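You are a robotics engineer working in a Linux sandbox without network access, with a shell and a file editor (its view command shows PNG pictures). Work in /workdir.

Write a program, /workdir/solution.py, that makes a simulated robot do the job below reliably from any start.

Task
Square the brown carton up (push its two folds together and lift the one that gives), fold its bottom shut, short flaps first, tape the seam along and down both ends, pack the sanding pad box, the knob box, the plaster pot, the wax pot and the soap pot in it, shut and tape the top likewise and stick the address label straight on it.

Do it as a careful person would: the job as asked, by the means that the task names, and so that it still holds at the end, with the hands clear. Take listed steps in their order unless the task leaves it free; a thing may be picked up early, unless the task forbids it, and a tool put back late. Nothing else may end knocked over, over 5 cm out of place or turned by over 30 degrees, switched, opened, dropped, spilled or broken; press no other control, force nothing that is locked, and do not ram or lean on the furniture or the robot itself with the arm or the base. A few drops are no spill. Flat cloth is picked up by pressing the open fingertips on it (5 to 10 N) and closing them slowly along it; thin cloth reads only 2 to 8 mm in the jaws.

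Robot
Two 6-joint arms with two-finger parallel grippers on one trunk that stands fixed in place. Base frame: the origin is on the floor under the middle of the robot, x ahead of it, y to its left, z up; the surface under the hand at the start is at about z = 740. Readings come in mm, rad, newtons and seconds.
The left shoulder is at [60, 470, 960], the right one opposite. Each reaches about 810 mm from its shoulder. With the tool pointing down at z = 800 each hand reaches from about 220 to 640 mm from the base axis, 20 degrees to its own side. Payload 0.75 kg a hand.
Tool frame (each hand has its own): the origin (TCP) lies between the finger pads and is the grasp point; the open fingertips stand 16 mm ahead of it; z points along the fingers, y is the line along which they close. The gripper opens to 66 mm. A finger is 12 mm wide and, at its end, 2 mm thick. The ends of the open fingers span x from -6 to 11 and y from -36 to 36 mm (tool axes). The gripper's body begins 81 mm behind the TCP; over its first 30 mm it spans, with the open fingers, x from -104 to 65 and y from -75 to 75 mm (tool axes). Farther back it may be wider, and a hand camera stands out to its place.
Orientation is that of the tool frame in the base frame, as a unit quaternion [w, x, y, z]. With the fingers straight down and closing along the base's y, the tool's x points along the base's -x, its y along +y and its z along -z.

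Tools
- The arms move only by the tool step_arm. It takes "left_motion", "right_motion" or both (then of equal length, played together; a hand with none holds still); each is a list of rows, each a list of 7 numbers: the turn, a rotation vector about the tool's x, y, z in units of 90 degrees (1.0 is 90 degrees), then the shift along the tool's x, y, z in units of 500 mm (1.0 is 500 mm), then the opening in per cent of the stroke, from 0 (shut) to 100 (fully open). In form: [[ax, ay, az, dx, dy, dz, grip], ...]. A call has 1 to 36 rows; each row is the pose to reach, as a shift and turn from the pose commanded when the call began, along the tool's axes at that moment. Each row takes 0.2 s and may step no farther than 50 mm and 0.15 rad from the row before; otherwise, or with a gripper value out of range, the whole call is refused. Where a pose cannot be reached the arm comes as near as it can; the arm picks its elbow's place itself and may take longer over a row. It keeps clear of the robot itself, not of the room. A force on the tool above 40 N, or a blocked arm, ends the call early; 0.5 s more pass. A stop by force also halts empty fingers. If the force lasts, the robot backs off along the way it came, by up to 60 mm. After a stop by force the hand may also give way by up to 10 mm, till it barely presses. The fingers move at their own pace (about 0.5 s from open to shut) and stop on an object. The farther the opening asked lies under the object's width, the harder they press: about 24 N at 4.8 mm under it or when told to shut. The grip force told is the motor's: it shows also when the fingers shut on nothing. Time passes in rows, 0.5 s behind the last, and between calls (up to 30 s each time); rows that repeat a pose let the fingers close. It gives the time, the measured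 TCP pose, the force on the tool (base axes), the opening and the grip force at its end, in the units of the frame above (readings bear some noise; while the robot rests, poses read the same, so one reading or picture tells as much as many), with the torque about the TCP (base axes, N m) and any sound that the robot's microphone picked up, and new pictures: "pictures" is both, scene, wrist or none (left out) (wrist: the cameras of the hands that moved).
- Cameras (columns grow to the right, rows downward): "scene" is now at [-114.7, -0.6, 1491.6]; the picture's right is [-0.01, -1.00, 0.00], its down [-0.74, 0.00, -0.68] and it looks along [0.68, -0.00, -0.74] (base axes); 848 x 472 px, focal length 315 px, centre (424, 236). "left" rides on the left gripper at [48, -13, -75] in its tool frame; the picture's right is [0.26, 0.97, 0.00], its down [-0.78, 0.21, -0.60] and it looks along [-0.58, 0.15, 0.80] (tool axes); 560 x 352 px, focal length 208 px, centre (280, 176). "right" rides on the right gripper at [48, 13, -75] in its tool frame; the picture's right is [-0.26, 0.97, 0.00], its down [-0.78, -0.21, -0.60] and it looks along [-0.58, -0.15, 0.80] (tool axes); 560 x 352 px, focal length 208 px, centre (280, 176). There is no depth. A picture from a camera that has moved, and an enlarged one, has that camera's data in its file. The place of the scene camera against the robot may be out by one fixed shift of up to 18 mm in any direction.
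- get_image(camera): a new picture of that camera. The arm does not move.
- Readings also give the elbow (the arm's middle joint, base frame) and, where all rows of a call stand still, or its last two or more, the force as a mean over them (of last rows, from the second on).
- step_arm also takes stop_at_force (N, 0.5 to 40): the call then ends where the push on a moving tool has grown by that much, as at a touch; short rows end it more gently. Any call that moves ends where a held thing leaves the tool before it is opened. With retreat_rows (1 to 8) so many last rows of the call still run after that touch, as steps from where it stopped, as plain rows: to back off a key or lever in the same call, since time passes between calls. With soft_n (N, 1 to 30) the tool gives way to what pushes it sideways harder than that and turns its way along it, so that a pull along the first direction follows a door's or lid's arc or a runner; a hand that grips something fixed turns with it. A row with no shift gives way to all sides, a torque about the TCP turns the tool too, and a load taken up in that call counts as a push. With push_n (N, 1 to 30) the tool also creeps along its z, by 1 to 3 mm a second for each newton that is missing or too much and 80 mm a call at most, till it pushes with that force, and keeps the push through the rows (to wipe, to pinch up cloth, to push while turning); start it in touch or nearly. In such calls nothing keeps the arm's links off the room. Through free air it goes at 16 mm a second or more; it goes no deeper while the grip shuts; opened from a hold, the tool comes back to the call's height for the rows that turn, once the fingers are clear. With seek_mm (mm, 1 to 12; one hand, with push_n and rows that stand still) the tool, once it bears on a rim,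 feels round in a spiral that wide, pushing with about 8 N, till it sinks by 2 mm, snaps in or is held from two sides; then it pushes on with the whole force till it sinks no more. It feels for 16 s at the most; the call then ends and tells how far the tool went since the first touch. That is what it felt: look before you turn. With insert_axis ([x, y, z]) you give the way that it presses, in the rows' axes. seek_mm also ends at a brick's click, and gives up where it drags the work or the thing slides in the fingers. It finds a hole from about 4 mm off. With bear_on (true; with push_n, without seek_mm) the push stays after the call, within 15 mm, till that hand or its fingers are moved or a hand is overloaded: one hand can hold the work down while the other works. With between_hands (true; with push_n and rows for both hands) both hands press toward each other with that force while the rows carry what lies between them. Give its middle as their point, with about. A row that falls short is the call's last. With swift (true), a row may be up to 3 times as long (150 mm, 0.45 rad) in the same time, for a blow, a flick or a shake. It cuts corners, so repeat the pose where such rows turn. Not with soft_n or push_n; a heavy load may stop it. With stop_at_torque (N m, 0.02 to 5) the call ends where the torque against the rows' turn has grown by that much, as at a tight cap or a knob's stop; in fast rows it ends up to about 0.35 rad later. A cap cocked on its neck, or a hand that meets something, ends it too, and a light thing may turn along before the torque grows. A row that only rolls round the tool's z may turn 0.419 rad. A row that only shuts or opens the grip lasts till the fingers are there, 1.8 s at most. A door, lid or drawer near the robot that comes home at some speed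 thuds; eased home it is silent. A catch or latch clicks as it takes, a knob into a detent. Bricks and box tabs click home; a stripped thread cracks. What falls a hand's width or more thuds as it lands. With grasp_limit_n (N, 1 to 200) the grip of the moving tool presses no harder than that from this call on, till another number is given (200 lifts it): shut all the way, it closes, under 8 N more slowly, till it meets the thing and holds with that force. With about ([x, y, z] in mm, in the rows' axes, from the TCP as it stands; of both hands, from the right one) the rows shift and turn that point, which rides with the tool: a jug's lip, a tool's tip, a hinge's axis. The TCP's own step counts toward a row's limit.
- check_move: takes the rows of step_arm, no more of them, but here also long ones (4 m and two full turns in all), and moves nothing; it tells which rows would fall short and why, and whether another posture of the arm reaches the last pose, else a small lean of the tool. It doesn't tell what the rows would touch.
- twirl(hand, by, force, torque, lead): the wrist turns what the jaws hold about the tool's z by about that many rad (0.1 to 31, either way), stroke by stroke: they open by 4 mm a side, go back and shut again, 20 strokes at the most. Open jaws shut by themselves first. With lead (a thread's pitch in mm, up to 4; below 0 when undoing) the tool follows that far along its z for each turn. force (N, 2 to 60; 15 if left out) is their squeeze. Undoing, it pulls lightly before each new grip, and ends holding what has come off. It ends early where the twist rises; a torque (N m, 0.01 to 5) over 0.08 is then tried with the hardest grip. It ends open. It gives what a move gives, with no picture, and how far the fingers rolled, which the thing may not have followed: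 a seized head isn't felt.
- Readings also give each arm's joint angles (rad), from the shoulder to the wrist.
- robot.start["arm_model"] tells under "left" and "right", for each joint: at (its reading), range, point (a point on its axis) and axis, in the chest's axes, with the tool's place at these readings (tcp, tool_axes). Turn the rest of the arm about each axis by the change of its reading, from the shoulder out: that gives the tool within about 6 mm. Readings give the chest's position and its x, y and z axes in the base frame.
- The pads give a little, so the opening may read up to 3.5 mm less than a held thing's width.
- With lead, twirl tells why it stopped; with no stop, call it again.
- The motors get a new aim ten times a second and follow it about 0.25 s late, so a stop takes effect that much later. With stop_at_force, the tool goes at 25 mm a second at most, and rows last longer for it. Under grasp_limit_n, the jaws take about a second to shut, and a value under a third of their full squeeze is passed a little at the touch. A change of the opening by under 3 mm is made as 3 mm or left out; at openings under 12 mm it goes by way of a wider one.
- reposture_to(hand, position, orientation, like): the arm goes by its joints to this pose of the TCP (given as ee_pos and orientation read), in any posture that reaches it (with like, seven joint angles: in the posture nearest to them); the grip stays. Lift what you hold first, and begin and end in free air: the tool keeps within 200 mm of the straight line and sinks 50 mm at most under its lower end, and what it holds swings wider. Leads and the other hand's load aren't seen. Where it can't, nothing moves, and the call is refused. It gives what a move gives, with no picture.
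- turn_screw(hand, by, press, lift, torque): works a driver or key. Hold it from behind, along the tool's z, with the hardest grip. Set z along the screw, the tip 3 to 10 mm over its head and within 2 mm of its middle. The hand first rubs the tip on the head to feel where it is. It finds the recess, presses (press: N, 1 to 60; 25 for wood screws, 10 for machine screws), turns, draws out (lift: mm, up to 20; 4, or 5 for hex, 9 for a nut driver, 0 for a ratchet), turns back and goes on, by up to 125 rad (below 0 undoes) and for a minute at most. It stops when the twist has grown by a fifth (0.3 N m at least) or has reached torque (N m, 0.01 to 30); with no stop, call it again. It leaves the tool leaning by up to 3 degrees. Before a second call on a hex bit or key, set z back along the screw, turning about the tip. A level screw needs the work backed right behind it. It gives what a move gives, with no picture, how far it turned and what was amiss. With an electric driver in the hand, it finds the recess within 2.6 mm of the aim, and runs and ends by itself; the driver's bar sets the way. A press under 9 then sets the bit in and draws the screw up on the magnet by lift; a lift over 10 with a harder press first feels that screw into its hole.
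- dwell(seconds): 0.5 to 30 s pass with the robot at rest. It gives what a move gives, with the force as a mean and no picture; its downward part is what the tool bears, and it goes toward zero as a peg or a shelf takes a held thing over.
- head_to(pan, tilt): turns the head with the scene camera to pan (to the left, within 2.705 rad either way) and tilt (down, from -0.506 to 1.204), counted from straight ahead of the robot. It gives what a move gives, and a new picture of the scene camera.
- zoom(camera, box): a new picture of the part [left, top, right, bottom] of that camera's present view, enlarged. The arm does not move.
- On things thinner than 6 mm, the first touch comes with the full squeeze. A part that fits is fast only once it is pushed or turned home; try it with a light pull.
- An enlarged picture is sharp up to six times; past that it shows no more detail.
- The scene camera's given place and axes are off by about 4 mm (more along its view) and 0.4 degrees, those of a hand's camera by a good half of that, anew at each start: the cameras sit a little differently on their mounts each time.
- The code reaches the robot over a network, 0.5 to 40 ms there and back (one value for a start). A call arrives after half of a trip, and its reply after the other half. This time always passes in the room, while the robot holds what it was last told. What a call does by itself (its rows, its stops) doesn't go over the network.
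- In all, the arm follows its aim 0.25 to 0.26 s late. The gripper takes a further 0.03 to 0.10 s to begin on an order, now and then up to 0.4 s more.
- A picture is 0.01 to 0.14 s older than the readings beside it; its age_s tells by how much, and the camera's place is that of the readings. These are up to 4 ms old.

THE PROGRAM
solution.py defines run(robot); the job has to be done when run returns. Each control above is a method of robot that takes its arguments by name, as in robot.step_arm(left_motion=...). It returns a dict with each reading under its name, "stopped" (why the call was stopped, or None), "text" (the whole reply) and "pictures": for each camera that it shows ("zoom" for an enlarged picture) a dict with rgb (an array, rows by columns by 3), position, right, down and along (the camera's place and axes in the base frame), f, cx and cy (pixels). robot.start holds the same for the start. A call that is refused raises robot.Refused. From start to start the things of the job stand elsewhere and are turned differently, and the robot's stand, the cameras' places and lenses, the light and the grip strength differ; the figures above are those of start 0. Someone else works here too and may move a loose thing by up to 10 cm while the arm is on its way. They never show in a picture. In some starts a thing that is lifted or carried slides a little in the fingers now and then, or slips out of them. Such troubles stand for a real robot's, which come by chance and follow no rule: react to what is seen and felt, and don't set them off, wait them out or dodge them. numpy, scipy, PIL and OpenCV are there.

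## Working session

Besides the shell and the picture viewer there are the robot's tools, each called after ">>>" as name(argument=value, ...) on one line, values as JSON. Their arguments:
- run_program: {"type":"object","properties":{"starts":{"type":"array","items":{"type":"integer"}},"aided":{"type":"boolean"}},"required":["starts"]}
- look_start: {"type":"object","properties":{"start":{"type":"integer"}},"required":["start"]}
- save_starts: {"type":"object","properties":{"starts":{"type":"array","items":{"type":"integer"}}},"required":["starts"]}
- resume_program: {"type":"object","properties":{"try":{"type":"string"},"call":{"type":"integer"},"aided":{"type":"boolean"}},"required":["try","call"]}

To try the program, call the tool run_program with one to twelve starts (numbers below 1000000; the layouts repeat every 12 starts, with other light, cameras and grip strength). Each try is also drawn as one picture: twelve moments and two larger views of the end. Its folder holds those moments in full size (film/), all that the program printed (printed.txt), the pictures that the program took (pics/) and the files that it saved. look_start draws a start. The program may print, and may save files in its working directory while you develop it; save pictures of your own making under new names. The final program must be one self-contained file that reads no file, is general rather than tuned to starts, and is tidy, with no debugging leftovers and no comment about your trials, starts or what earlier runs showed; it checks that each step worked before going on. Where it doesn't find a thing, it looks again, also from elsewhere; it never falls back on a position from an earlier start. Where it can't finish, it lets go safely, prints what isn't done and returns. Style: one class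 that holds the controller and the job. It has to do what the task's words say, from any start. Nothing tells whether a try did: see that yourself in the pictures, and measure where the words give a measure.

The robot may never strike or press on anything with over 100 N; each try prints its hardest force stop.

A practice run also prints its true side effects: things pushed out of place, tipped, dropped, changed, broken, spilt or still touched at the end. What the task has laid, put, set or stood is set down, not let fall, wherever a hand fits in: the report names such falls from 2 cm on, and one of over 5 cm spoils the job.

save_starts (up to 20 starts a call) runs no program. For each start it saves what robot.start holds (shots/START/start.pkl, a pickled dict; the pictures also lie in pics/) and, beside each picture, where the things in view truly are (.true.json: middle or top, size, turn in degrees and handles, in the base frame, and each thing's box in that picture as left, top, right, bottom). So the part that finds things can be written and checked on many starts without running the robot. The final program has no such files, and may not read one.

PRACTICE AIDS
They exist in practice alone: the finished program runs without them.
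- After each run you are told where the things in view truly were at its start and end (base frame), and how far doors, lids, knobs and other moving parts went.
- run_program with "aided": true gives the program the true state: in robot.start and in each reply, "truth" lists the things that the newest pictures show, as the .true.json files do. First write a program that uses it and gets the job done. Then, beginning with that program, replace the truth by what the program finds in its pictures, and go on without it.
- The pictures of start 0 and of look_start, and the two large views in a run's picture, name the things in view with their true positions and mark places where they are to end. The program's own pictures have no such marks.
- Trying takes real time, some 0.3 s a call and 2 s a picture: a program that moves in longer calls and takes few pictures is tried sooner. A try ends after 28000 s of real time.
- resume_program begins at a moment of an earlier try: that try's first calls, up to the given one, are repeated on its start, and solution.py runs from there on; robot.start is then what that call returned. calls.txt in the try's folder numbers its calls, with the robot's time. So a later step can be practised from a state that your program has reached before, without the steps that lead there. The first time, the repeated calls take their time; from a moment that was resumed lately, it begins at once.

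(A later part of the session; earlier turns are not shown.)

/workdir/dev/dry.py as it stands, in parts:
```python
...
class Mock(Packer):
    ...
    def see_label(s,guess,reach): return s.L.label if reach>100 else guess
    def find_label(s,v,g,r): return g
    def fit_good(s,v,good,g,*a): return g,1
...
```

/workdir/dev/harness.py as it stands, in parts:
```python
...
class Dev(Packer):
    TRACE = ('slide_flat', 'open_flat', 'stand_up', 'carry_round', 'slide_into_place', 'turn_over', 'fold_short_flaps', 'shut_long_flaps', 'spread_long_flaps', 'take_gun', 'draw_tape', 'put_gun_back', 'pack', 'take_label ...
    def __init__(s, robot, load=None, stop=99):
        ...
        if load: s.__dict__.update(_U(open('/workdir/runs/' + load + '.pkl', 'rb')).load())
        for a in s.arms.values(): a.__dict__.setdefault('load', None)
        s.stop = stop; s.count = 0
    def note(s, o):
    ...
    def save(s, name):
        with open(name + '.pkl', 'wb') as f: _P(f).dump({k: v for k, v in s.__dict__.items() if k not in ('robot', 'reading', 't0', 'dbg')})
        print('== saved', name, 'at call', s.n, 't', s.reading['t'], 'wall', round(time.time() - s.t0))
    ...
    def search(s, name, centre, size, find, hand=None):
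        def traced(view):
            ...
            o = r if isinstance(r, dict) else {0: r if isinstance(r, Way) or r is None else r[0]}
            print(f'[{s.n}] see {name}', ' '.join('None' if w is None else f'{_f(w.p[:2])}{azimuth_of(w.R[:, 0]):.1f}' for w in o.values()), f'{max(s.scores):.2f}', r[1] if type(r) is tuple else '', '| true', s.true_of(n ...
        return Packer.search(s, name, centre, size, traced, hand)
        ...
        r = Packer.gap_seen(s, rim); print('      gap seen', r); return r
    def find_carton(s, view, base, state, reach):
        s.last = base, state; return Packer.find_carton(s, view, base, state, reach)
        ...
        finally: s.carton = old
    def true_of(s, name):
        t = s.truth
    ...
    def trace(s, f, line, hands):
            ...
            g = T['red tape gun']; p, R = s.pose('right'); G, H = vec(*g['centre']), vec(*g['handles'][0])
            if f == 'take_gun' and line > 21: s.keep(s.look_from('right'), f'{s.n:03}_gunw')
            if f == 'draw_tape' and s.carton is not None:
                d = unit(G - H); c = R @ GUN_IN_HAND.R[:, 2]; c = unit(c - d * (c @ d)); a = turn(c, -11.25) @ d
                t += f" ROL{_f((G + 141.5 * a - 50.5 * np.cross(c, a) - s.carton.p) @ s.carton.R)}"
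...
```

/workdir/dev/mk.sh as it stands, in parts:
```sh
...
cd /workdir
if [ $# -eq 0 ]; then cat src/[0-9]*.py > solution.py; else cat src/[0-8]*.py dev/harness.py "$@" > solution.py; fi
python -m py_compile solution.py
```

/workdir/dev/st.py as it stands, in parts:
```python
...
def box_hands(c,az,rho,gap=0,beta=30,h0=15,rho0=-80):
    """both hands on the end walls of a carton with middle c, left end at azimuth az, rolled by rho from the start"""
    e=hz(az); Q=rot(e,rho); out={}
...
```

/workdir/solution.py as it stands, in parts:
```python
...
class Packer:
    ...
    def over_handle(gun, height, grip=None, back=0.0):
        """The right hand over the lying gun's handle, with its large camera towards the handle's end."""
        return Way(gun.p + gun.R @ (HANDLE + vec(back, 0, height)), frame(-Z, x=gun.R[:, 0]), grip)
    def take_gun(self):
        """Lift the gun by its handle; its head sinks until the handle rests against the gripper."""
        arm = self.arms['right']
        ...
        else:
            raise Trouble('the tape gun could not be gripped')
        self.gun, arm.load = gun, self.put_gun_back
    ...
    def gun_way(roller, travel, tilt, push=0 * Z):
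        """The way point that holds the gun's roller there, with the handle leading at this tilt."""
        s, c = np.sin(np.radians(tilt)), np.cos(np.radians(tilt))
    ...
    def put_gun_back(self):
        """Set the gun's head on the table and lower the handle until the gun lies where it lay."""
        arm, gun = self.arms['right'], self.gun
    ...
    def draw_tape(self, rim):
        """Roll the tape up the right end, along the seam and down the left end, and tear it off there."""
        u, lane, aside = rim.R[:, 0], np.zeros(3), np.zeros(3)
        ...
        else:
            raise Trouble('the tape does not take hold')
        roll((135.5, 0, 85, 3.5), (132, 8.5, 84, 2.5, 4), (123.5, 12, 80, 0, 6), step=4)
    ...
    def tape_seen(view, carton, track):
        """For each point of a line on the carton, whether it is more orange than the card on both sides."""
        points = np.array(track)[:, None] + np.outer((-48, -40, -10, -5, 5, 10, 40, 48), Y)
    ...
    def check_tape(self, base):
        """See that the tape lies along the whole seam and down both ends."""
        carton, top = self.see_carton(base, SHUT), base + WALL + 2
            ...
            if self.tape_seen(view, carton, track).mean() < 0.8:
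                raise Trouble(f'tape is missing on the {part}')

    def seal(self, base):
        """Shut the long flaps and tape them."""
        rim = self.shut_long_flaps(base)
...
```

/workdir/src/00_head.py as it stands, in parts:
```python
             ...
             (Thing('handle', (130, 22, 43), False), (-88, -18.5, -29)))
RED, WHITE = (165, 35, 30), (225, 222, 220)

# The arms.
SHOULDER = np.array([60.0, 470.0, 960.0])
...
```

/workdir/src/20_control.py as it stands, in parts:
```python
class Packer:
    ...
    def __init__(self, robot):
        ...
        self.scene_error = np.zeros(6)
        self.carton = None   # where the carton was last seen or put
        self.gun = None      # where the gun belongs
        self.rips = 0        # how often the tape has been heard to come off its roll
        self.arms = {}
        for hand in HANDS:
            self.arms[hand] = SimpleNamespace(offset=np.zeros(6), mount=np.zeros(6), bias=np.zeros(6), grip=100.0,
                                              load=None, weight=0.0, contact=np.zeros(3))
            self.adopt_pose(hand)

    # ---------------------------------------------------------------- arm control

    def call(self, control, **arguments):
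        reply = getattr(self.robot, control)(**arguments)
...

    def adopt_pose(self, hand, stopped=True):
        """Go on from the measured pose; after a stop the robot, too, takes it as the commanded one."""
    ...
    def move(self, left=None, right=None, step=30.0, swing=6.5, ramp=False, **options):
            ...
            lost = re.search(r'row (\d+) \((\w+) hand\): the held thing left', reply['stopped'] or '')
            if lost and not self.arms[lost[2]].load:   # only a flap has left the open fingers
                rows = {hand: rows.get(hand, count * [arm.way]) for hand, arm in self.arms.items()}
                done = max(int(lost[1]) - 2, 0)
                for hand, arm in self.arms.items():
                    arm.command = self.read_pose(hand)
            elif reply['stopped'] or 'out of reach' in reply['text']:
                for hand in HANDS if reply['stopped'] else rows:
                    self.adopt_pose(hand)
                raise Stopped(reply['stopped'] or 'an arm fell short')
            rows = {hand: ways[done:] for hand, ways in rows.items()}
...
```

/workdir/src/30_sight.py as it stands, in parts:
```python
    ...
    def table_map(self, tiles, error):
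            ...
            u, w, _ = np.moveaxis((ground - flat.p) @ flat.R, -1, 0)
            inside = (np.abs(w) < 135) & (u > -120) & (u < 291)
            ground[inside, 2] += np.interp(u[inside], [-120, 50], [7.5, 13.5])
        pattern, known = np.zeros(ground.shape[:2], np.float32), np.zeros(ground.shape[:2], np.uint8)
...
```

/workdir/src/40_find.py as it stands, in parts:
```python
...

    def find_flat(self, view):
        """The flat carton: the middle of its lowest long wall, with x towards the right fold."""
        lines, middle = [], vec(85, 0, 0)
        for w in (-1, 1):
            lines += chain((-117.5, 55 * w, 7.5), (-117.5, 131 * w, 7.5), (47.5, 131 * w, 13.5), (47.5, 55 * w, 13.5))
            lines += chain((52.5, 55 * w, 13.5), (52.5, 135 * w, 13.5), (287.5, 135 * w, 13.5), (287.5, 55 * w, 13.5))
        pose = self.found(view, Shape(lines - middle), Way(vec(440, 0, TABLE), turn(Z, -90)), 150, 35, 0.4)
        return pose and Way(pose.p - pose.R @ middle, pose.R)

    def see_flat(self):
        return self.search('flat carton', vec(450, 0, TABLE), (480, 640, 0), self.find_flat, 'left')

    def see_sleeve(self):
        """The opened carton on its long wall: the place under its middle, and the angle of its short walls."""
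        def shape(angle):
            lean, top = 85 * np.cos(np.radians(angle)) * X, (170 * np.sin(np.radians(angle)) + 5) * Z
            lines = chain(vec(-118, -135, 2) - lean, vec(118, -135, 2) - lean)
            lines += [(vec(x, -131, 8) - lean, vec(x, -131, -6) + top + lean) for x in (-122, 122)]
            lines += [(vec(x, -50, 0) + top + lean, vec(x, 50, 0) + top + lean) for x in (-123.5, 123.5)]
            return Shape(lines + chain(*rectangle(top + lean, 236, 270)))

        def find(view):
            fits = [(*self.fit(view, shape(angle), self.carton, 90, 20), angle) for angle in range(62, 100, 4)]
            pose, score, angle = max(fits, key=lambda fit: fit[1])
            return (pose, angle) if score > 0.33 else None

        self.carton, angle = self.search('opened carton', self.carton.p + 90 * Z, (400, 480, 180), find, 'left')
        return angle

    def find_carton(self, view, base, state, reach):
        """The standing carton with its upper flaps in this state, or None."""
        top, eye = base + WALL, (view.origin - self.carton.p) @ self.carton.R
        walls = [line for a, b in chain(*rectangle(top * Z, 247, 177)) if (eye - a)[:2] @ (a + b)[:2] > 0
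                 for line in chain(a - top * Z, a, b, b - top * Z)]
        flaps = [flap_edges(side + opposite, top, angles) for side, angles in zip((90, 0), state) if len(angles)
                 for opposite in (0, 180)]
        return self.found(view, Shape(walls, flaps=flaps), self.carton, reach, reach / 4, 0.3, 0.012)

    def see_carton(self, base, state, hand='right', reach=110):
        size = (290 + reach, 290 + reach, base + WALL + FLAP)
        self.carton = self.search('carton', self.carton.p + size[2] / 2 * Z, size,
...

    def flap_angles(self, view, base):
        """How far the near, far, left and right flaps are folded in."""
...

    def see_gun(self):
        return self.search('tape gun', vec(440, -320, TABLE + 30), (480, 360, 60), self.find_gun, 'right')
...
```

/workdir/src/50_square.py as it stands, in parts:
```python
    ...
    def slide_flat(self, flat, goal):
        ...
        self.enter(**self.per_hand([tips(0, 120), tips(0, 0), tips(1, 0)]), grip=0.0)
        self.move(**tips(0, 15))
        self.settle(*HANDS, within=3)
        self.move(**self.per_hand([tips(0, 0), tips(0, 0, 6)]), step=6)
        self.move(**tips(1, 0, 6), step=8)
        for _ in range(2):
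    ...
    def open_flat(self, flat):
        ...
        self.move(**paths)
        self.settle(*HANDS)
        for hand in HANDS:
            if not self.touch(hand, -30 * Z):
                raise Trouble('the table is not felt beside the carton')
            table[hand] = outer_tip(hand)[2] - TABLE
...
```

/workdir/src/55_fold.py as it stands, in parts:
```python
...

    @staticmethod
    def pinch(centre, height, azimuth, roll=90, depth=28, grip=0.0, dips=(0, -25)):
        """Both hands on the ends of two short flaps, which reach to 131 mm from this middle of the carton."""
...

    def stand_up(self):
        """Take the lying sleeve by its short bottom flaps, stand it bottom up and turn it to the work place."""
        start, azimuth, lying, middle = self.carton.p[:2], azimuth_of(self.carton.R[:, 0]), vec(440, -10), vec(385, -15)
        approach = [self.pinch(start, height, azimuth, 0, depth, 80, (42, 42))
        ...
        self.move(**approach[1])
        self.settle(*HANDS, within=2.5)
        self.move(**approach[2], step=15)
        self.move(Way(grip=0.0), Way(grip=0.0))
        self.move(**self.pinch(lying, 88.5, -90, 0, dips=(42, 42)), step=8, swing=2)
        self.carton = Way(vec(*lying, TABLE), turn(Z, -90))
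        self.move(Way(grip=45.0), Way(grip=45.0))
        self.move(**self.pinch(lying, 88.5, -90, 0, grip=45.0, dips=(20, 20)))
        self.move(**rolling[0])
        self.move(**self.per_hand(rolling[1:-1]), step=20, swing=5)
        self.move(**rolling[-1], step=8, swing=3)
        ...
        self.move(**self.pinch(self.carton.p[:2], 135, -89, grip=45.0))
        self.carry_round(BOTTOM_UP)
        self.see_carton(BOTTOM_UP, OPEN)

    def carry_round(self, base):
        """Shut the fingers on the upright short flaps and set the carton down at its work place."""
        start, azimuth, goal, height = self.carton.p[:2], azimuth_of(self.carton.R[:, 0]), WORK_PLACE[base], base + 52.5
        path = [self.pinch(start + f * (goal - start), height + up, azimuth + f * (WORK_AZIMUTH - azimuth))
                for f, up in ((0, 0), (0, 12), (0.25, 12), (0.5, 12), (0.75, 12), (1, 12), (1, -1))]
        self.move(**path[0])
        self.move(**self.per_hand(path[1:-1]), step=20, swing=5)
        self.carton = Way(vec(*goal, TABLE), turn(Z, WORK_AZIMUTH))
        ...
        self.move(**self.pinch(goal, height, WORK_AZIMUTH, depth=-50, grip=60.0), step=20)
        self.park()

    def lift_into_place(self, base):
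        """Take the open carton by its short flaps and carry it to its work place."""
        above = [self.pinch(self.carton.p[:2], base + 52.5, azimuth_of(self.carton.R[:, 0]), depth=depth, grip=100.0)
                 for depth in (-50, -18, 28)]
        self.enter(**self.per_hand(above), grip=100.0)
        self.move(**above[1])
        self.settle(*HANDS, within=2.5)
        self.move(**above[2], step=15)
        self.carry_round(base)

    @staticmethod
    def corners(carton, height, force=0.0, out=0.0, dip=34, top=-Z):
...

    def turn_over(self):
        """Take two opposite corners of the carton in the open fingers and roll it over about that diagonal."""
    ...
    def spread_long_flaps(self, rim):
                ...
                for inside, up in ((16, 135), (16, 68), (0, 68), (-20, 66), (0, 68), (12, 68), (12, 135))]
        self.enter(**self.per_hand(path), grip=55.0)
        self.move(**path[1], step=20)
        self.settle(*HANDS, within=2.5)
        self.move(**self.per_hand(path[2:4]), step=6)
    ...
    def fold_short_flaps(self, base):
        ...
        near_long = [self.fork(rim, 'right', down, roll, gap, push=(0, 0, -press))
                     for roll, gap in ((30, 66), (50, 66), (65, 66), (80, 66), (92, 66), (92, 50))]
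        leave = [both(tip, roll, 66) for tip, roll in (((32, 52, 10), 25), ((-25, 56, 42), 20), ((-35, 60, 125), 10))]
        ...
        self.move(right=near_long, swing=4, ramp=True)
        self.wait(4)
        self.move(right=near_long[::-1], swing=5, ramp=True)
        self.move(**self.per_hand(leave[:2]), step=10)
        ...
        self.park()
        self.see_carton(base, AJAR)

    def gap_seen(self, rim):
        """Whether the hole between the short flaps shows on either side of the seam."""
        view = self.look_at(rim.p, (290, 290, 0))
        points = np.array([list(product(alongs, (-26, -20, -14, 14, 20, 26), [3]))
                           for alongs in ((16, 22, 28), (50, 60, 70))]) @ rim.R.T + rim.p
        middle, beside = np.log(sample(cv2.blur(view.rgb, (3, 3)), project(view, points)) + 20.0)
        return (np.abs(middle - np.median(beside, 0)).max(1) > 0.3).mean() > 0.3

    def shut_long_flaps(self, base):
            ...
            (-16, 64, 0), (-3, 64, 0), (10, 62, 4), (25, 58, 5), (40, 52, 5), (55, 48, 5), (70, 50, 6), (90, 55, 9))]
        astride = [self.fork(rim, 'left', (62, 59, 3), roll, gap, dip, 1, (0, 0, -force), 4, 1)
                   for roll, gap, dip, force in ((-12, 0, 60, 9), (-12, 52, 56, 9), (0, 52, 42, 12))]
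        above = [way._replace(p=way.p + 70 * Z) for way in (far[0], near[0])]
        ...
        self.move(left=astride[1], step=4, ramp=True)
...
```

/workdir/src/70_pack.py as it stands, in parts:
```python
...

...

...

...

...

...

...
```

```bash
cd /workdir; cat dev/ed.py; cp -r src tmp/src_070; cat > tmp/p.py <<'EOF'
import sys; sys.path.insert(0,'dev')
from ed import *
import re
def rep(f,a,b):
    f='src/'+f; s=open(f).read(); assert s.count(a)==1,(f,a,s.count(a)); open(f,'w').write(s.replace(a,b))
def span(f,a,b,new):
    f='src/'+f; s=open(f).read(); i=s.index(a); j=s.index(b,i) if b else len(s); open(f,'w').write(s[:i]+new+s[j:])
# ---- control
rep('20_control.py',"""        self.carton = None   # where the carton was last seen or put
        self.gun = None      # where the gun belongs
        self.rips = 0        # how often the tape has been heard to come off its roll
""","""        self.carton = None        # where the carton was last seen or put
        self.looks = None         # its shape when it was last seen
        self.gun = None           # where the gun belongs, while it is away from there
        self.held = GUN_IN_HAND   # how it hangs in the fingers
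        self.rips = 0             # how often the tape has been heard to come off its roll
""")
rep('20_control.py',"""            if lost and not self.arms[lost[2]].load:   # only a flap has left the open fingers
""","""            if lost and self.arms[lost[2]].grip > 0:   # only a flap has left the open fingers
""")
rep('20_control.py',"""            elif reply['stopped'] or 'out of reach' in reply['text']:
""","""            elif reply['stopped'] or 'out of reach' in reply['text']:
                if lost:
                    self.unload(lost[2])
""")
rep('20_control.py',"""    def adopt_pose(""","""    def load(self, hand, set_down):
        \"\"\"Note that the hand holds something, and how it gets rid of it.\"\"\"
        self.arms[hand].set_down, self.arms[hand].held_width = set_down, self.width(hand)

    def unload(self, hand):
        arm = self.arms[hand]
        arm.set_down, arm.held_width, arm.weight, arm.contact = None, 0.0, 0.0, np.zeros(3)

    def holds(self, hand):
        return self.arms[hand].set_down and self.width(hand) > self.arms[hand].held_width - 12

    def adopt_pose(""")
rep('20_control.py',"""            self.arms[hand] = SimpleNamespace(offset=np.zeros(6), mount=np.zeros(6), bias=np.zeros(6), grip=100.0,
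                                              load=None, weight=0.0, contact=np.zeros(3))
""","""            self.arms[hand] = SimpleNamespace(offset=np.zeros(6), mount=np.zeros(6), grip=100.0)
            self.unload(hand)
""")
# ---- finding
span('40_find.py',"    def find_flat(","    @staticmethod\n    def shape_of",'''    def find_flat(self, view):
        """The middle of the flat carton, with x towards its right fold, or None."""
        lines = []
        for w in (-1, 1):
            lines += chain((-202.5, 55 * w, 7.5), (-202.5, 131 * w, 7.5), (-37.5, 131 * w, 13.5), (-37.5, 55 * w, 13.5))
            lines += chain((-32.5, 55 * w, 13.5), (-32.5, 135 * w, 13.5), (202.5, 135 * w, 13.5), (202.5, 55 * w, 13.5))
        self.looks = Shape(lines)
        return self.found(view, self.looks, Way(vec(440, 0, TABLE), turn(Z, -90)), 170, 35, 0.4)

    def see_flat(self):
        """The flat carton: the middle of its lowest long wall, with x towards the right fold."""
        self.carton = self.search('flat carton', vec(450, 0, TABLE), (480, 640, 0), self.find_flat, 'left')
        return Way(self.carton.p - 85 * self.carton.R[:, 0], self.carton.R)

    @staticmethod
    def sleeve_shape(angle):
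        """The opened carton on its long wall, with its short walls at this angle."""
        lean, top = 85 * np.cos(np.radians(angle)) * X, (170 * np.sin(np.radians(angle)) + 5) * Z
        lines = chain(vec(-118, -135, 2) - lean, vec(118, -135, 2) - lean)
        lines += [(vec(x, -131, 8) - lean, vec(x, -131, -6) + top + lean) for x in (-122, 122)]
        lines += [(vec(x, -50, 0) + top + lean, vec(x, 50, 0) + top + lean) for x in (-123.5, 123.5)]
        return Shape(lines + chain(*rectangle(top + lean, 236, 270)))

    def see_sleeve(self):
        """Find the opened carton, and tell the angle of its short walls."""
        def find(view):
            fits = [(*self.fit(view, self.sleeve_shape(angle), self.carton, 110, 20), angle)
                    for angle in range(62, 100, 4)]
            pose, score, angle = max(fits, key=lambda fit: fit[1])
            return (pose, angle) if score > 0.37 else None

        self.carton, angle = self.search('opened carton', self.carton.p + 90 * Z, (400, 480, 180), find, 'left')
        self.looks = self.sleeve_shape(angle)
        return angle

    def carton_shape(self, view, base, state):
        """The standing carton with its upper flaps in this state."""
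        top, eye = base + WALL, (view.origin - self.carton.p) @ self.carton.R
        walls = [line for a, b in chain(*rectangle(top * Z, 247, 177)) if (eye - a)[:2] @ (a + b)[:2] > 0
                 for line in chain(a - top * Z, a, b, b - top * Z)]
        flaps = [flap_edges(side + opposite, top, angles) for side, angles in zip((90, 0), state) if len(angles)
                 for opposite in (0, 180)]
        return Shape(walls, flaps=flaps)

    def see_carton(self, base, state, hand='right', reach=110):
        def find(view):
            self.looks = self.carton_shape(view, base, state)
            return self.found(view, self.looks, self.carton, reach, reach / 4, 0.3, CARD_EDGE)

        size = (290 + reach, 290 + reach, base + WALL + FLAP)
        self.carton = self.search('carton', self.carton.p + size[2] / 2 * Z, size, find, hand)
        return self.carton

    def resemblance(self, base, state, reach=110):
        """How much the carton looks as if it stood with its upper flaps in this state."""
        view = self.look_at(self.carton.p + (base + WALL + FLAP) / 2 * Z, (400, 400, base + WALL + FLAP))
        return self.fit(view, self.carton_shape(view, base, state), self.carton, reach, reach / 4, CARD_EDGE)[1]

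    def check_carton_unmoved(self):
        """With the hands about to touch the carton, see that it is still where it was seen."""
        view = self.look_at(self.carton.p + 90 * Z, (440, 560, 180))
        there, anywhere = (self.fit(view, self.looks, self.carton, reach, reach / 4, 0.02)[1] for reach in (12, 110))
        if anywhere > there + 0.08:
            raise Trouble('the carton has been moved')

''')
rep('40_find.py',"""    def see_gun(self):""",'''    def see_gun_in_hand(self):
        """Measure how the gun has slid in the fingers and turned about the line on which they close."""
        (p, R), plane, hub = self.pose('right'), turn(X, 90), ROLL + 25 * Z
        guess = Way((GUN_IN_HAND.p + GUN_IN_HAND.R @ hub) @ plane, plane.T @ GUN_IN_HAND.R @ plane.T)
        view = self.look_at(p + R @ plane @ guess.p, (190, 190, 190))
        view = view._replace(origin=(view.origin - p) @ R @ plane, axes=(R @ plane).T @ view.axes)
        lines = np.array([line for radius in (36.5, 53) for line in chain(*ring(0 * Z, radius, count=18))])
        pose = self.found(view, Shape(lines @ plane.T, ring(0 * Z, 26) @ plane.T, RED), guess, 55, 32, 0.25)
        if pose is None:
            raise Trouble('the tape gun is not seen in the hand')
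        R = plane @ pose.R @ plane
        self.held = Way(plane @ pose.p - R @ hub, R)
        self.arms['right'].contact = self.held.p + R @ ROLLER

    def see_gun(self):''')
span('40_find.py',"    def find_label(",None,'''    def find_label(self, view, guess, reach, raised=0.0):
        """The address label, with x along it towards the top of its print, or None; its foot may be raised."""
        corners = [corner + raised * (corner[0] < 0) * Z for corner in rectangle(0 * Z, 114, 76)]
        shape = Shape(chain(*corners), [0.9 * corner for corner in corners], WHITE)
        return self.found(view, shape, guess, reach, 40, 0.35, 0.06)

    def see_label(self, guess, reach, raised=0.0, hand='right'):
        size = (130 + 2 * reach, 100 + 2 * reach, 0)
        return self.search('label', guess.p, size, lambda view: self.find_label(view, guess, reach, raised), hand)
''')
rep('00_head.py',"RED, WHITE = (165, 35, 30), (225, 222, 220)\n","RED, WHITE = (165, 35, 30), (225, 222, 220)\nCARD_EDGE = 0.012                        # the contrast at which an edge of card against card counts\n")
rep('30_sight.py',"""            inside = (np.abs(w) < 135) & (u > -120) & (u < 291)
            ground[inside, 2] += np.interp(u[inside], [-120, 50], [7.5, 13.5])""","""            inside = (np.abs(w) < 135) & (np.abs(u) < 205)
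            ground[inside, 2] += np.interp(u[inside], [-205, -35], [7.5, 13.5])""")
# ---- squaring
rep('50_square.py',"""        self.move(**tips(0, 15))
        self.settle(*HANDS, within=3)
""","""        self.move(**tips(0, 15))
        self.settle(*HANDS, within=3)
        self.check_carton_unmoved()
""")
rep('50_square.py',"""        self.settle(*HANDS)
        for hand in HANDS:
            if not self.touch""","""        self.settle(*HANDS)
        self.check_carton_unmoved()
        for hand in HANDS:
            if not self.touch""")
# ---- turning and folding
span('55_fold.py',"    def stand_up(self):","        start, azimuth, lying","""    def take_short_flaps(self, ways):
        self.move(**ways)
        if min(map(self.width, HANDS)) < 1:
            raise Trouble('the short flaps are not between the fingers')

    def roll_up(self):
        \"\"\"Take the lying sleeve by its short bottom flaps, stand it bottom up and turn it to the work place.\"\"\"
        self.see_sleeve()
""")
rep('55_fold.py',"""        self.settle(*HANDS, within=2.5)
        self.move(**approach[2], step=15)
        self.move(Way(grip=0.0), Way(grip=0.0))
""","""        self.settle(*HANDS, within=2.5)
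        self.check_carton_unmoved()
        self.move(**approach[2], step=15)
        self.take_short_flaps(dict.fromkeys(HANDS, Way(grip=0.0)))
""")
rep('55_fold.py',"        self.move(**rolling[0])\n","        self.take_short_flaps(rolling[0])\n")
rep('55_fold.py',"""        self.carry_round(BOTTOM_UP)
        self.see_carton(BOTTOM_UP, OPEN)
""","""        self.carry_round(BOTTOM_UP)

    def stand_up(self):
        if self.resemblance(BOTTOM_UP, OPEN) < 0.4:
            self.roll_up()
            if self.resemblance(BOTTOM_UP, OPEN) < 0.4:
                raise Trouble('the carton does not stand on its top flaps')
""")
rep('55_fold.py',"        self.move(**path[0])\n        self.move(**self.per_hand(path[1:-1]), step=20","        self.take_short_flaps(path[0])\n        self.move(**self.per_hand(path[1:-1]), step=20")
rep('55_fold.py',"""        self.settle(*HANDS, within=2.5)
        self.move(**above[2], step=15)
""","""        self.settle(*HANDS, within=2.5)
        self.check_carton_unmoved()
        self.move(**above[2], step=15)
""")
rep('55_fold.py',"    def turn_over(self):","    def roll_over(self):")
rep('55_fold.py',"""        self.settle(*HANDS, within=2.5)
        self.move(**self.per_hand([corners(start, high, 0, force)""","""        self.settle(*HANDS, within=2.5)
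        self.check_carton_unmoved()
        self.move(**self.per_hand([corners(start, high, 0, force)""")
rep('55_fold.py',"""        self.park()
        self.see_carton(UPRIGHT, OPEN)
""","""        self.park()

    def taped_side_up(self):
        carton = self.see_carton(BOTTOM_UP, SHUT)
        view = self.look_at(carton.p + (BOTTOM_UP + WALL) * Z, (290, 290, 0))
        return self.tape_seen(view, carton, self.seam(BOTTOM_UP)).mean() > 0.6

    def turn_over(self):
        if self.taped_side_up():
            self.roll_over()
        if self.taped_side_up() or self.resemblance(UPRIGHT, OPEN) < 0.42:
            raise Trouble('the carton does not stand on its bottom')
""")
rep('55_fold.py',"""        self.enter(**self.per_hand(path), grip=55.0)
""","""        self.enter(**self.per_hand(path), grip=55.0)
        self.check_carton_unmoved()
""")
rep('55_fold.py',"(92, 66), (92, 50))]","(92, 66), (92, 42))]")
rep('55_fold.py',"        self.wait(4)\n","        self.wait(15)\n")
rep('55_fold.py',"""        self.see_carton(base, AJAR)

""","""        self.see_carton(base, AJAR)
        if self.resemblance(base, AJAR, 12) < self.resemblance(base, OPEN, 12):
            raise Trouble('the short flaps are not down')

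""")
rep('55_fold.py',"""        middle, beside = np.log(sample(cv2.blur(view.rgb, (3, 3)), project(view, points)) + 20.0)
        return (np.abs(middle - np.median(beside, 0)).max(1) > 0.3).mean() > 0.3""","""        middle, beside = np.log(sample(cv2.blur(view.rgb[..., 0], (3, 3)), project(view, points)) + 20.0)
        return (np.abs(middle - np.median(beside)) > 0.24).mean() > 0.25""")
rep('55_fold.py',"""        astride = [self.fork(rim, 'left', (62, 59, 3), roll, gap, dip, 1, (0, 0, -force), 4, 1)
                   for roll, gap, dip, force in ((-12, 0, 60, 9), (-12, 52, 56, 9), (0, 52, 42, 12))]""",
"""        astride = [self.fork(rim, 'left', (62, 59, up), roll, gap, dip, 1, (0, 0, -force), 4, 1)
                   for up, roll, gap, dip, force in ((3, -12, 0, 60, 9), (3, -12, 52, 56, 9), (4, 0, 52, 42, 12),
                                                     (1, 0, 52, 42, 13))]""")
rep('55_fold.py',"""        self.settle(*HANDS, within=2.5)
        self.move(far[1], near[1:], step=6)""","""        self.settle(*HANDS, within=2.5)
        self.check_carton_unmoved()
        self.move(far[1], near[1:], step=6)""")
rep('55_fold.py',"self.move(astride[2], Way(push=-4 * Z), swing=4)","self.move(astride[2:], Way(push=-4 * Z), swing=4)")
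rep('55_fold.py',"""            raise Trouble('the long flaps are not shut')
        return Way(rim.p + 2.5 * Z, rim.R)""","""            raise Trouble('the long flaps are not shut')""")
EOF
python tmp/p.py
cat > src/60_tape.py <<'EOF'

    # ---------------------------------------------------------------- taping

    @staticmethod
    def over_handle(gun, height, ahead=0.0, grip=None):
        """The right hand over the lying gun's handle, with its large camera towards the handle's end."""
        return Way(gun.p + gun.R @ (HANDLE + vec(ahead, 0, height)), frame(-Z, x=gun.R[:, 0]), grip)

    def take_gun(self):
        """Lift the gun by its handle; its head sinks until the handle rests against the gripper."""
        for _ in range(3):
            gun = self.see_gun()
            self.enter(right=[self.over_handle(gun, height) for height in (230, -6)], grip=70.0)
            self.move(right=self.over_handle(gun, 70))
            self.settle('right')
            seen = self.gun_below(gun)
            if seen:
                gun = seen
                self.move(right=self.over_handle(gun, -6), step=12)
                self.settle('right')
                self.move(right=Way(grip=0.0))
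                if 17 < self.width('right') < 27:
                    break
                self.move(right=Way(grip=70.0))
            self.move(right=self.over_handle(gun, 230))
            self.park('right')
        else:
            raise Trouble('the tape gun could not be gripped')
        self.gun, self.held = self.gun or gun, GUN_IN_HAND
        self.load('right', self.put_gun_back)
        path = [self.over_handle(gun, *stage) for stage in ((60, 15), (120, 45), (165, 75), (260, 75))]
        self.move(right=path, step=12)
        self.move(right=Way(R=turn(gun.R[:, 1], -32) @ path[-1].R))
        arm = self.arms['right']
        arm.contact, arm.weight, arm.bias = self.held.p + self.held.R @ ROLLER, 4.0, np.zeros(6)

    def gun_way(self, roller, travel, tilt, push=0 * Z):
        """The way point that holds the gun's roller there, with the handle leading at this tilt."""
        s, c = np.sin(np.radians(tilt)), np.cos(np.radians(tilt))
        R = np.c_[-s * Z - c * travel, c * Z - s * travel, np.cross(Z, travel)] @ self.held.R.T
        return tip_at(roller, R, None, push, self.arms['right'].contact)

    def put_gun_back(self):
        """Set the gun's head on the table and lower the handle until the gun lies where it lay."""
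        gun = self.gun
        path = [self.over_handle(gun, height, 72) for height in (260, 165, 135)]
        self.enter(right=path)
        self.move(right=path[1], step=20)
        self.settle('right', within=3)
        self.move(right=path[2], step=8)
        self.arms['right'].weight = 0.0
        self.move(right=[self.over_handle(gun, *stage) for stage in ((92, 33), (46, 6), (8, -6))], step=10)
        self.settle('right', within=3)
        self.move(right=self.over_handle(gun, -4, -8), step=4)
        self.move(right=Way(grip=70.0))
        self.unload('right')
        self.gun = None
        self.move(right=self.over_handle(gun, 200), step=25)
        self.park('right')

    def draw_tape(self, base):
        """Roll the tape up the right end, along the seam and down the left end, and tear it off there."""
        top, aside = (base + WALL + 2) * Z, np.zeros(3)

        def roller(along, up, tilt, inward=0.0, down=0.0):
            p, R = self.carton[:2]
            return self.gun_way(p + top + R @ (vec(along, 0, up) + aside), -R[:, 0], tilt,
                                R @ vec(-np.sign(along) * inward, 0, -down))

        def roll(*stages, step=4, steer=Y):
            self.move(right=[roller(*stage) for stage in stages], step=step)
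            reached = (self.point('right', self.arms['right'].contact) - self.carton.p - top) @ self.carton.R
            aside[:] = np.clip(aside - 0.7 * steer * (reached - stages[-1][1] * Z), -22, 22)

        def steady(along, across, up, azimuth=-54, dip=45, grip=0.0, force=0.0):
            p, R = self.carton[:2]
            return tip_at(p + top + R @ vec(along, across, up), R @ frame(heading(azimuth, dip), x=-Z), grip, -force * Z)

        self.enter(right=[roller(190, 30, 85), roller(150, -52, 85)])
        for force in (4, 5, 6):
            aside[:] = 0
            for along, up in ((175, -10), (165, -30)):
                self.move(right=roller(along, up, 85), step=15)
                self.wait(STILL)
                self.see_gun_in_hand()
            self.move(right=roller(150, -52, 85), step=10)
            self.settle('right')
            self.rips = 0
            roll((135.5, -52, 85), (135.5, -52, 85, force))
            roll((135.5, -8, 85, force))
            self.see_carton(base, SHUT, None, 45)
            if self.rips:
                break
        else:
            raise Trouble('the tape does not take hold')
        roll((135.5, 4, 85, 3.5), (132, 17, 84, 2), (119, 18, 80), (114, 12, 72, 0, 6))
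        roll((108, 12, 55, 0, 8), (90, 12, 55, 0, 8))
        roll((54, 12, 55, 0, 8), step=5)
        self.move(left=[steady(-78, 0, 18, 0, 42, 85.0), steady(-100, 15, 40, 0, 42), steady(-100, 100, 45, 0, 55),
                        steady(-70, 110, 45, -40, 58), steady(-10, 66, 25)], step=20)
        self.move(left=steady(-10, 62, 0, force=10), step=6)
        roll((-30, 12, 55, 0, 8), step=8)
        roll((-105, 12, 48, 0, 8), step=8)
        roll((-140, 12, 44, 0, 8), (-165, 10, 40, 0, 6), (-162, -16, 40))   # well over, as the gun gives in the grip
        self.rips = 0
        for up in (-16, -26, -37, -44, -51):
            roll((-135.5, up, 40, 5), steer=Y + Z)
            if self.rips and up < -30:
                break
        roll((-135.5, up, 58, 3), step=5)
        self.move(right=[roller(-175, up + 8, 65), roller(-210, 12, 74)], step=10)
        aside[:] = 0
        self.move(left=steady(-10, 90, 40), right=roller(-195, 45, 78))
        self.shift(left=vec(-20, 150, 60))
        self.park('left')
        self.move(right=roller(150, 50, 85))

    @staticmethod
    def seam(base):
        return [(along, 0, base + WALL + 2) for along in range(-114, 115, 6)]

    @staticmethod
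    def tape_seen(view, carton, track):
        """For each point of a line on the carton, whether it is more orange than the card on both sides."""
        points = np.array(track)[:, None] + np.outer((-48, -40, -10, -5, 5, 10, 40, 48), Y)
        colours = sample(cv2.blur(view.rgb, (3, 3)), project(view, carton.p + points @ carton.R.T)) + 10.0
        orange = np.log(colours[..., 0] / colours[..., 2])
        return np.median(orange[:, 2:6], 1) - np.median(orange[:, [0, 1, 6, 7]], 1) > 0.15

    def check_tape(self, base):
        """See that the tape lies along the whole seam and down both ends."""
        carton, top = self.see_carton(base, SHUT), base + WALL + 2
        left, right = ([(along, 0, top - depth) for depth in range(8, 42, 4)] for along in (-123.5, 123.5))
        near = self.look_at(carton.p + top * Z, (290, 290, 120))
        behind = self.look_towards('right', carton.p + carton.R @ right[3], azimuth_of(carton.R[:, 0]) + 140, 35, 160)
        for part, view, track in (('seam', near, self.seam(base)), ('left end', near, left), ('right end', behind, right)):
            if (~self.tape_seen(view, carton, track)).sum() > 1:
                raise Trouble(f'tape is missing on the {part}')

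    def seal(self, base):
        """Shut the long flaps and tape them."""
        self.shut_long_flaps(base)
        self.take_gun()
        self.draw_tape(base)
        self.put_gun_back()
        self.check_tape(base)
EOF
cat > tmp/p2.py <<'EOF'
exec(open('tmp/p.py').read().split('# ---- control')[0])
f='70_pack.py'
rep(f,"        self.move(left=Way(grip=100.0))\n        self.arms['left'].load = None\n","        self.move(left=Way(grip=100.0))\n        self.unload('left')\n")
rep(f,"        self.arms['left'].load = lambda: self.set_back([high, grasp, before, above])\n","        self.load('left', lambda: self.set_back([high, grasp, before, above]))\n")
rep(f,"""        self.move(left=inside[1], step=20)
        self.settle('left')
""","""        self.move(left=inside[1], step=20)
        self.settle('left')
        self.check_carton_unmoved()
""")
rep(f,"""        self.move(left=Way(grip=min(100.0, (width + 9) / 0.66)))
        self.arms['left'].load = None
""","""        if not self.holds('left'):
            raise Trouble(f'the {good.name} has slipped out of the fingers')
        self.move(left=Way(grip=min(100.0, (width + 9) / 0.66)))
        self.unload('left')
""")
span(f,"    def take_label(","        def press(along",'''    def take_label(self):
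        """Pinch the end of the label that stands out from the feeder, and draw it off."""
        label = self.see_label(Way(vec(420, -470, TABLE + 75), np.eye(3)), 200)
        path = [self.label_hold(label, up * Z, 50.0, back) for up, back in ((110, 60), (0, 45), (0, 0))]
        off = [self.label_hold(label, shift, 0.0)
               for shift in ((0, 0, 0), (-8, 0, 5), (-20, 0, 20), (-28, 0, 50), (-30, 0, 100), (0, 0, 170))]

        def put_back():
            self.move(right=off[-1])
            self.move(right=off[-2::-1], step=6)
            self.move(right=path[::-1], step=10)
            self.unload('right')

        self.enter(right=path, grip=50.0)
        self.move(right=path[1])
        self.settle('right')
        self.move(right=path[2], step=10)
        self.settle('right')
        if not self.find_label(self.look_at(label.p, (200, 200, 0)), label, 5):
            raise Trouble('the label is no longer where it was seen')
        self.move(right=off[0])
        self.load('right', put_back)
        self.move(right=off[1:], step=6)
        if self.find_label(self.look_at(label.p, (200, 200, 0)), label, 5):
            self.unload('right')
            raise Trouble('the label is still on its feeder')

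    def stick_label(self):
        """Lay the label on the near long flap, along the seam, and press it on all over."""
        carton = self.put_in_place(UPRIGHT, SHUT)
        aim = place = Way(carton.p + carton.R @ vec(0, -42, WALL + 2), carton.R)

        def hold(up, grip=0.0, back=0.0, dip=10, tilt=0):
            return self.label_hold(aim, (1, 7, up), grip, back, dip, tilt)

''')
span(f,"        self.take_label()\n","        self.enter(left=[press(0, 22, 110)",'''        self.take_label()
        self.move(right=[hold(120, dip=4, tilt=10), hold(40, dip=4, tilt=10)])
        self.settle('right')
        self.check_carton_unmoved()
        for _ in range(3):
            self.move(right=[hold(18, dip=6, tilt=6), hold(8)], step=4)
            self.settle('right')
            seen = self.see_label(place, 30, 10, None)
            askew = place.R @ seen.R.T
            if np.linalg.norm(seen.p - place.p) < 5 and abs(azimuth_of(askew[:, 0])) < 2:
                break
            aim = Way(place.p + askew @ (aim.p - seen.p), askew @ aim.R)
''')
rep(f,"        self.move(right=hold(13, 20.0), ramp=True, step=2)\n","        self.unload('right')\n        self.move(right=hold(13, 20.0), ramp=True, step=2)\n")
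span(f,"        for hand, arm in self.arms.items():\n            self.adopt_pose","        for hand, arm in self.arms.items():\n            p, R = self.pose(hand)","""        for hand in HANDS:
            self.adopt_pose(hand, stopped=False)
            if not self.holds(hand):
                self.unload(hand)
        with suppress(Trouble, self.robot.Refused):
            self.move(**{hand: Way(grip=arm.grip if arm.set_down else max(arm.grip, 50.0))
                         for hand, arm in self.arms.items()})
""")
rep(f,"        for hand, arm in self.arms.items():\n            p, R = self.pose(hand)","        for hand in HANDS:\n            p, R = self.pose(hand)")
rep(f,"""                if arm.load:
                    arm.load()
                arm.contact = np.zeros(3)
""","""                if arm.set_down:
                    arm.set_down()
""")
rep(f,'up to three times; tell whether it worked."""\n        for _ in range(3):','up to five times; tell whether it worked."""\n        for _ in range(5):')
EOF
python tmp/p2.py; cat dev/dry.py
```

```text
import os, glob; os.chdir('/workdir')
def _file(p,a):
    if not p.startswith('src'): return p
    c=[f for f in sorted(glob.glob('src/*.py')) if a in open(f).read()]
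    if len(c)!=1: raise SystemExit(f'{len(c)} files hold: {a[:70]!r}')
    return c[0]
def sub(p,a,b):
    p=_file(p,a); s=open(p).read()
    if s.count(a)!=1: raise SystemExit(f'{s.count(a)} times in {p}: {a[:70]!r}')
    open(p,'w').write(s.replace(a,b))
def between(p,a,b,new):
    p=_file(p,a); s=open(p).read(); i=s.index(a); j=s.index(b,i) if b else len(s); open(p,'w').write(s[:i]+new+s[j:])
def S(a,b): sub('src',a,b)
def B(a,b,new): between('src',a,b,new)
"""kinematic dry run of the job on the layouts: python dev/dry.py [starts]"""
import os, sys, builtins, traceback
sys.path.insert(0,'/workdir/dev'); import lays
src=''.join(open(f).read() for f in sorted(lays.glob.glob('/workdir/src/[0-8]*.py'))); G={'__name__':'sol'}
exec(compile(src,'solution.py','exec'),G); globals().update({k:v for k,v in G.items() if not k.startswith('__')}); G['DEAD_BAND']=0*DEAD_BAND; G['STIFFNESS']=STIFFNESS*1e3
def hull(h,q,grip):
    p,R=forward(h,q); g=grip*.33; S=[]
    for s in (-1,1):
        for z,r in ((14,3),(0,7),(-20,12),(-45,20)): S.append((vec(2,s*(g+r),z),r))
        for y in (20,55): S.append((vec(0,s*y,-88),21))
    S+=[(vec(55,-13*SIDE[h],-78),13),(vec(35,-8*SIDE[h],-95),10),(vec(-82,0,-110),32),(vec(-40,0,-125),22),(vec(0,0,-130),28),(vec(0,0,-165),32),(vec(0,0,-200),36)]
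    held=GUN_IN_HAND
    if h=='right' and F.b.arms[h].weight:
        S+=[(held.p+held.R@vec(38+28*np.cos(a),9.5+28*np.sin(a),0),27) for a in np.arange(6)*1.047]+[(held.p+held.R@vec(141.5,-50.5,c),12) for c in (-16,0,16)]+[(held.p+held.R@vec(a,b,0),14) for a,b in ((-140,-18.5),(-110,-18.5),(100,-25))]
    C=[p+R@c for c,r in S]; r=[r for c,r in S]
    W=p-R[:,2]*199.7; E=SHOULDER*vec(1,SIDE[h],1)+about(2,-SIDE[h]*q[0])@about(1,q[1])@UPPER_ARM
    for f in (.15,.3,.45,.6,.8,1): C.append(W+f*(E-W)); r.append(32)
    return np.array(C),np.array(r,float)
class Fake:
    Refused=ZeroDivisionError
    def __init__(s): s.q={h:PARKED.copy() for h in HANDS}; s.g={h:100. for h in HANDS}; s.t=0; s.n=0; s.start=s.reply(); s.flags={}
    def reply(s,stopped=None):
        o=dict(t=round(s.t,1),stopped=stopped,text='heard: rip')
        for h in HANDS:
            p,R=forward(h,s.q[h]); x,y,z,w=Rotation.from_matrix(R).as_quat()
            o.update({h+'_ee_pos':p,h+'_orientation':[w,x,y,z],h+'_joint angles':np.insert(s.q[h],2,0),h+'_grip_width':s.g[h]*.66,h+'_ft_force':[0,0,0]})
        return o
    def dwell(s,seconds): s.t+=seconds; return s.reply()
    def step_arm(s,**k):
        s.n+=1; rows={h:k[h+'_motion'] for h in HANDS if h+'_motion' in k}; P0={h:forward(h,s.q[h]) for h in rows}
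        st=[f for f in traceback.extract_stack() if f.filename=='solution.py']; swinging=any(f.name=='swing_to' for f in st)
        fr=[f for f in st if f.name not in ('call','move','shift','touch','swing_to','enter','park','settle','roll')][-1]; where=f'{s.b.stepname[-6:]} {fr.name}:{fr.lineno}'
        def flag(key,v): s.flags[where,key]=min(s.flags.get((where,key),1e9),v)
        N=len(next(iter(rows.values()))); prev=dict(P0)
        if 'stop_at_force' in k: N=4
        for i in range(N):
            for h in rows:
                r=np.array(rows[h][i]); p,R=P0[h][0]+P0[h][1]@r[3:6]*500,P0[h][1]@from_rotvec(r[:3]*np.pi/2)
                if np.linalg.norm(p-prev[h][0])>50 or np.linalg.norm(rotvec(R.T@prev[h][1]))>.15: flag(h+' ROWSTEP',-np.linalg.norm(p-prev[h][0]))
                prev[h]=p,R; q=inverse(h,p,R)
                if abs(q-s.q[h]).max()>.4: flag(h+' jump',-abs(q-s.q[h]).max())
                s.q[h]=q; s.g[h]=r[6]; m=np.minimum(q-JOINT_MIN,JOINT_MAX-q)
                if m.min()<.06: flag(h+f' limit{m.argmin()+1}',m.min())
            H={h:hull(h,s.q[h],s.g[h]) for h in HANDS}
            d=(np.linalg.norm(H['left'][0][:,None]-H['right'][0][None],axis=2)-H['left'][1][:,None]-H['right'][1][None]).min()
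            if d<15: flag('HANDS',d)
            for h in rows:
                C,r=H[h]; d=(np.linalg.norm(np.maximum(C[:,[0,2]]-(190,833),0),axis=1)-r).min()
                if d<22: flag(h+' deck',d)
                d=(C[:,2]-r)[C[:,0]>240].min(initial=999)-740
                if d<-3: flag(h+' table',d)
                for name,(w,size) in s.b.obstacles().items():
                    if not swinging and (name=='carton' or (name,fr.name) in (('gun','take_gun'),('gun','put_gun_back'),('handle','take_gun'),('handle','put_gun_back'),('feeder','take_label')) or name[:4]==s.b.stepname[9:13]): continue
                    L=(C-vec(*w.p[:2],TABLE+size[2]/2))@w.R; e=np.maximum(abs(L)-vec(*size)/2,0)
                    if name=='gun' or 'pot' in name: e=np.c_[np.maximum(np.hypot(L[:,0],L[:,1])-size[0]/2,0),e[:,2]]
                    d=(np.linalg.norm(e,axis=1)-r).min()
                    if d<(18 if swinging else 6): flag(h+' '+name+' swing'*swinging,d)
        s.t+=N*.2+.5
        return s.reply('touch' if 'stop_at_force' in k else None)
class Mock(Packer):
    def setup(s,L):
        s.L=L; s.goods={g:L.goods[h] for g,h in zip(GOODS,lays.GOODS)}; s.flat=L.flat; s.size=None; s.w=0
    def attempt(s,name,*a):
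        s.stepname=name; ok=Packer.attempt(s,name,*a)
        if name.startswith('pack'): s.goods.pop(a[1])
        return ok
    def obstacles(s):
        o={g.name:(w,(*g.size[:2],g.size[2]+9)) for g,w in s.goods.items()}; L=s.L
        o['feeder']=(Way(L.label.p+25*L.label.R[:,0],L.label.R),(118,120,75)); o['leaflet']=(Way(vec(760,-20,0),np.eye(3)),(170,480,260))
        if not s.arms['right'].load: o['gun']=(Way(L.gun.p+L.gun.R@ROLL,L.gun.R),(106,106,58)); o['handle']=(Way(L.gun.p+L.gun.R@vec(-88,-18.5,0),L.gun.R),(130,22,43))
        if s.size and s.carton: o['carton']=(s.carton,s.size)
        return o
    def calibrate(s): pass
    def settle(s,*a,**k): pass
    def look_at(s,*a): pass
    look_from=look_at
    def see_flat(s): return s.flat
    def slide_flat(s,flat,goal): Packer.slide_flat(s,flat,goal); s.flat=goal; print('   goal',goal.p[:2],round(azimuth_of(goal.R[:,0])),end=' ')
    def see_sleeve(s): s.size=(247,270,177); return 86
    def carry_round(s,base): s.size=(247,177,base+189); Packer.carry_round(s,base)
    def see_carton(s,base,state,*a): s.size=(247,177,base+WALL+(CARD if state is SHUT else FLAP)); return s.carton
    def tape_seen(s,*a): return np.ones(1)
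    def gap_seen(s,*a): return False
    def see_goods(s,goods): return {g:s.goods[g] for g in goods}
    def see_gun(s): s.w=22; return s.L.gun
    def gun_below(s,g): return g
    def point(s,h,c=FINGERTIP): s.k=getattr(s,'k',0)+1; return Packer.point(s,h,c)
    def see_label(s,guess,reach): return s.L.label if reach>100 else guess
    def find_label(s,v,g,r): return g
    def fit_good(s,v,good,g,*a): return g,1
    def plan_packing(s,*a): r=Packer.plan_packing(s,*a); s.w=r[0]; return r
    def width(s,h): return s.w
ALL={}
for st in (list(map(int,sys.argv[1:])) or range(12)):
    F=Fake(); F.b=Mock(F); F.b.setup(lays.layout(st)); print(st,end=' '); F.b.work(); print('t',round(F.t),'calls',F.n)
    for k,v in F.flags.items(): ALL.setdefault(k,[]).append(f'{st}:{v:.2f}' if 'limit' in k[1] or 'jump' in k[1] else f'{st}:{v:.0f}')
for k,v in ALL.items(): print(*k,' '.join(v) if len(v)<7 else f'{len(v)}x {min(v,key=lambda x:float(x.split(":")[1]))}')
```

```bash
cd /workdir; cat > tmp/p3.py <<'EOF'
import sys; sys.path.insert(0,'dev')
from ed import *
S("        self.unload('right')\n        self.move(right=hold(13, 20.0), ramp=True, step=2)\n","        self.move(right=hold(13, 20.0), ramp=True, step=2)\n")
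S("        self.move(left=dab(0, 22) + dab(24, 22)","        self.unload('right')\n        self.move(left=dab(0, 22) + dab(24, 22)")
d='dev/dry.py'
sub(d,"held=GUN_IN_HAND","held=F.b.held")
sub(d,"if not s.arms['right'].load:","if not s.gun:")
sub(d,"    def see_flat(s): return s.flat\n","""    def see_flat(s): return s.flat
    def check_carton_unmoved(s): pass
    def resemblance(s,base,state,reach=0): return 0 if s.size==(247,270,177) else .5 if state is OPEN else .6
    def taped_side_up(s): s.tk=getattr(s,'tk',0)+1; s.see_carton(*((BOTTOM_UP,SHUT),(UPRIGHT,OPEN))[s.tk>1]); return s.tk==1
    def see_gun_in_hand(s):
        R=turn(Y,-float(os.environ.get('PIV',47.5)))@np.diag([1.,-1,-1]); s.held=Way(vec(10,0,0)-R@HANDLE,R); s.arms['right'].contact=s.held.p+R@ROLLER
""")
sub(d,"s.size=None; s.w=0","s.size=None; s.w=2")
sub(d,"def see_label(s,guess,reach):","def see_label(s,guess,reach,*a):")
sub(d,"def find_label(s,v,g,r): return g","def find_label(s,v,g,r): s.lk=getattr(s,'lk',0)+1; return g if s.lk==1 else None")
h='dev/harness.py'
sub(h,"        for a in s.arms.values(): a.__dict__.setdefault('load', None)\n","        for h in HANDS: s.unload(h)\n")
sub(h,"'open_flat', 'stand_up', 'carry_round', 'slide_into_place', 'turn_over',","'open_flat', 'roll_up', 'carry_round', 'slide_into_place', 'roll_over',")
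between(h,"    def find_carton(","    def true_of(","""    def check_carton_unmoved(s):
        s.scores = []; old = s.look_at; s.look_at = lambda *a: s.keep(old(*a), f'{s.n:03}_unm')
        try: Packer.check_carton_unmoved(s)
        finally: del s.look_at; print(f'[{s.n}] unmoved {_caller()[0]}', ' '.join(f'{x:.2f}' for x in s.scores))
    def resemblance(s, *a):
        r = Packer.resemblance(s, *a); print(f'[{s.n}] resemblance {r:.2f}'); return r
    def see_gun_in_hand(s):
        s.scores = []; old = s.look_at; s.look_at = lambda *a: s.keep(old(*a), f'{s.n:03}_held')
        try: Packer.see_gun_in_hand(s)
        finally:
            del s.look_at; p, R = s.pose('right'); pickle.dump((p, R), open(f'{s.n:03}_held.pose', 'wb')); g = s.truth.get('red tape gun'); h = s.held
            t = f"[{s.n}] held {np.degrees(np.arctan2(h.R[2, 0], h.R[0, 0])):.1f} {_f(h.p)} {s.scores[-1]:.2f}"
            if g: G, H = (vec(*g['centre']) - p) @ R, (vec(*g['handles'][0]) - p) @ R; t += f" | true {np.degrees(np.arctan2((G - H)[2], (G - H)[0])):.1f} {_f(G)}"
            print(t)
""")
sub(h,""", s.true_of(name), s.flap_note(view, r) if name == 'carton' and r else ''); return r""",""", s.true_of(name)); return r""")
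sub(h,"            if f == 'take_gun' and line > 21: s.keep(s.look_from('right'), f'{s.n:03}_gunw')\n","")
sub(h,"c = R @ GUN_IN_HAND.R[:, 2]","c = R @ s.held.R[:, 2]")
sub(h,"if k not in ('robot', 'reading', 't0', 'dbg')}","if k not in ('robot', 'reading', 't0', 'dbg', 'look_at')}")
B("    def flap_angles(","    @staticmethod\n    def shape_of","") if 'def flap_angles' in open('src/40_find.py').read() else None
EOF
python tmp/p3.py; grep -n "flap_angles\|\.load\b" src/*.py dev/harness.py; time python dev/dry.py | tail -40
```

```text
src/60_tape.py:30:        self.load('right', self.put_gun_back)
src/70_pack.py:63:        self.load('left', lambda: self.set_back([high, grasp, before, above]))
src/70_pack.py:109:        self.load('right', put_back)
dev/harness.py:23:        if load: s.__dict__.update(_U(open('/workdir/runs/' + load + '.pkl', 'rb')).load())
0    goal [420.  96.] -87 Traceback (most recent call last):
  File "/workdir/dev/dry.py", line 100, in <module>
    F=Fake(); F.b=Mock(F); F.b.setup(lays.layout(st)); print(st,end=' '); F.b.work(); print('t',round(F.t),'calls',F.n)
                                                                          ~~~~~~~~^^
  File "solution.py", line 1535, in work
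    if not hasattr(s, 'overview'): return print(t)
               ^^^^^^^^^^^^^^^^^^^
  File "/workdir/dev/dry.py", line 64, in attempt
    s.stepname=name; ok=Packer.attempt(s,name,*a)
                        ~~~~~~~~~~~~~~^^^^^^^^^^^
  File "solution.py", line 1515, in attempt
    def true_of(s, name):
                ^^^^^^^^^
  File "solution.py", line 1329, in seal
    def label_hold(label, shift, grip, back=0.0, dip=12, tilt=0):
        ^^^^^^^^^^^^^^^^^^^^^
  File "solution.py", line 1320, in check_tape
    self.move(left=Way(grip=min(100.0, (width + 9) / 0.66)))
            ^^^^^^^^^^^^^^^^^^^^^^^^^^^^^^^^^^^^
TypeError: ufunc 'invert' not supported for the input types, and the inputs could not be safely coerced to any supported types according to the casting rule ''safe''

real	0m2.663s
user	0m2.643s
sys	0m0.103s
```

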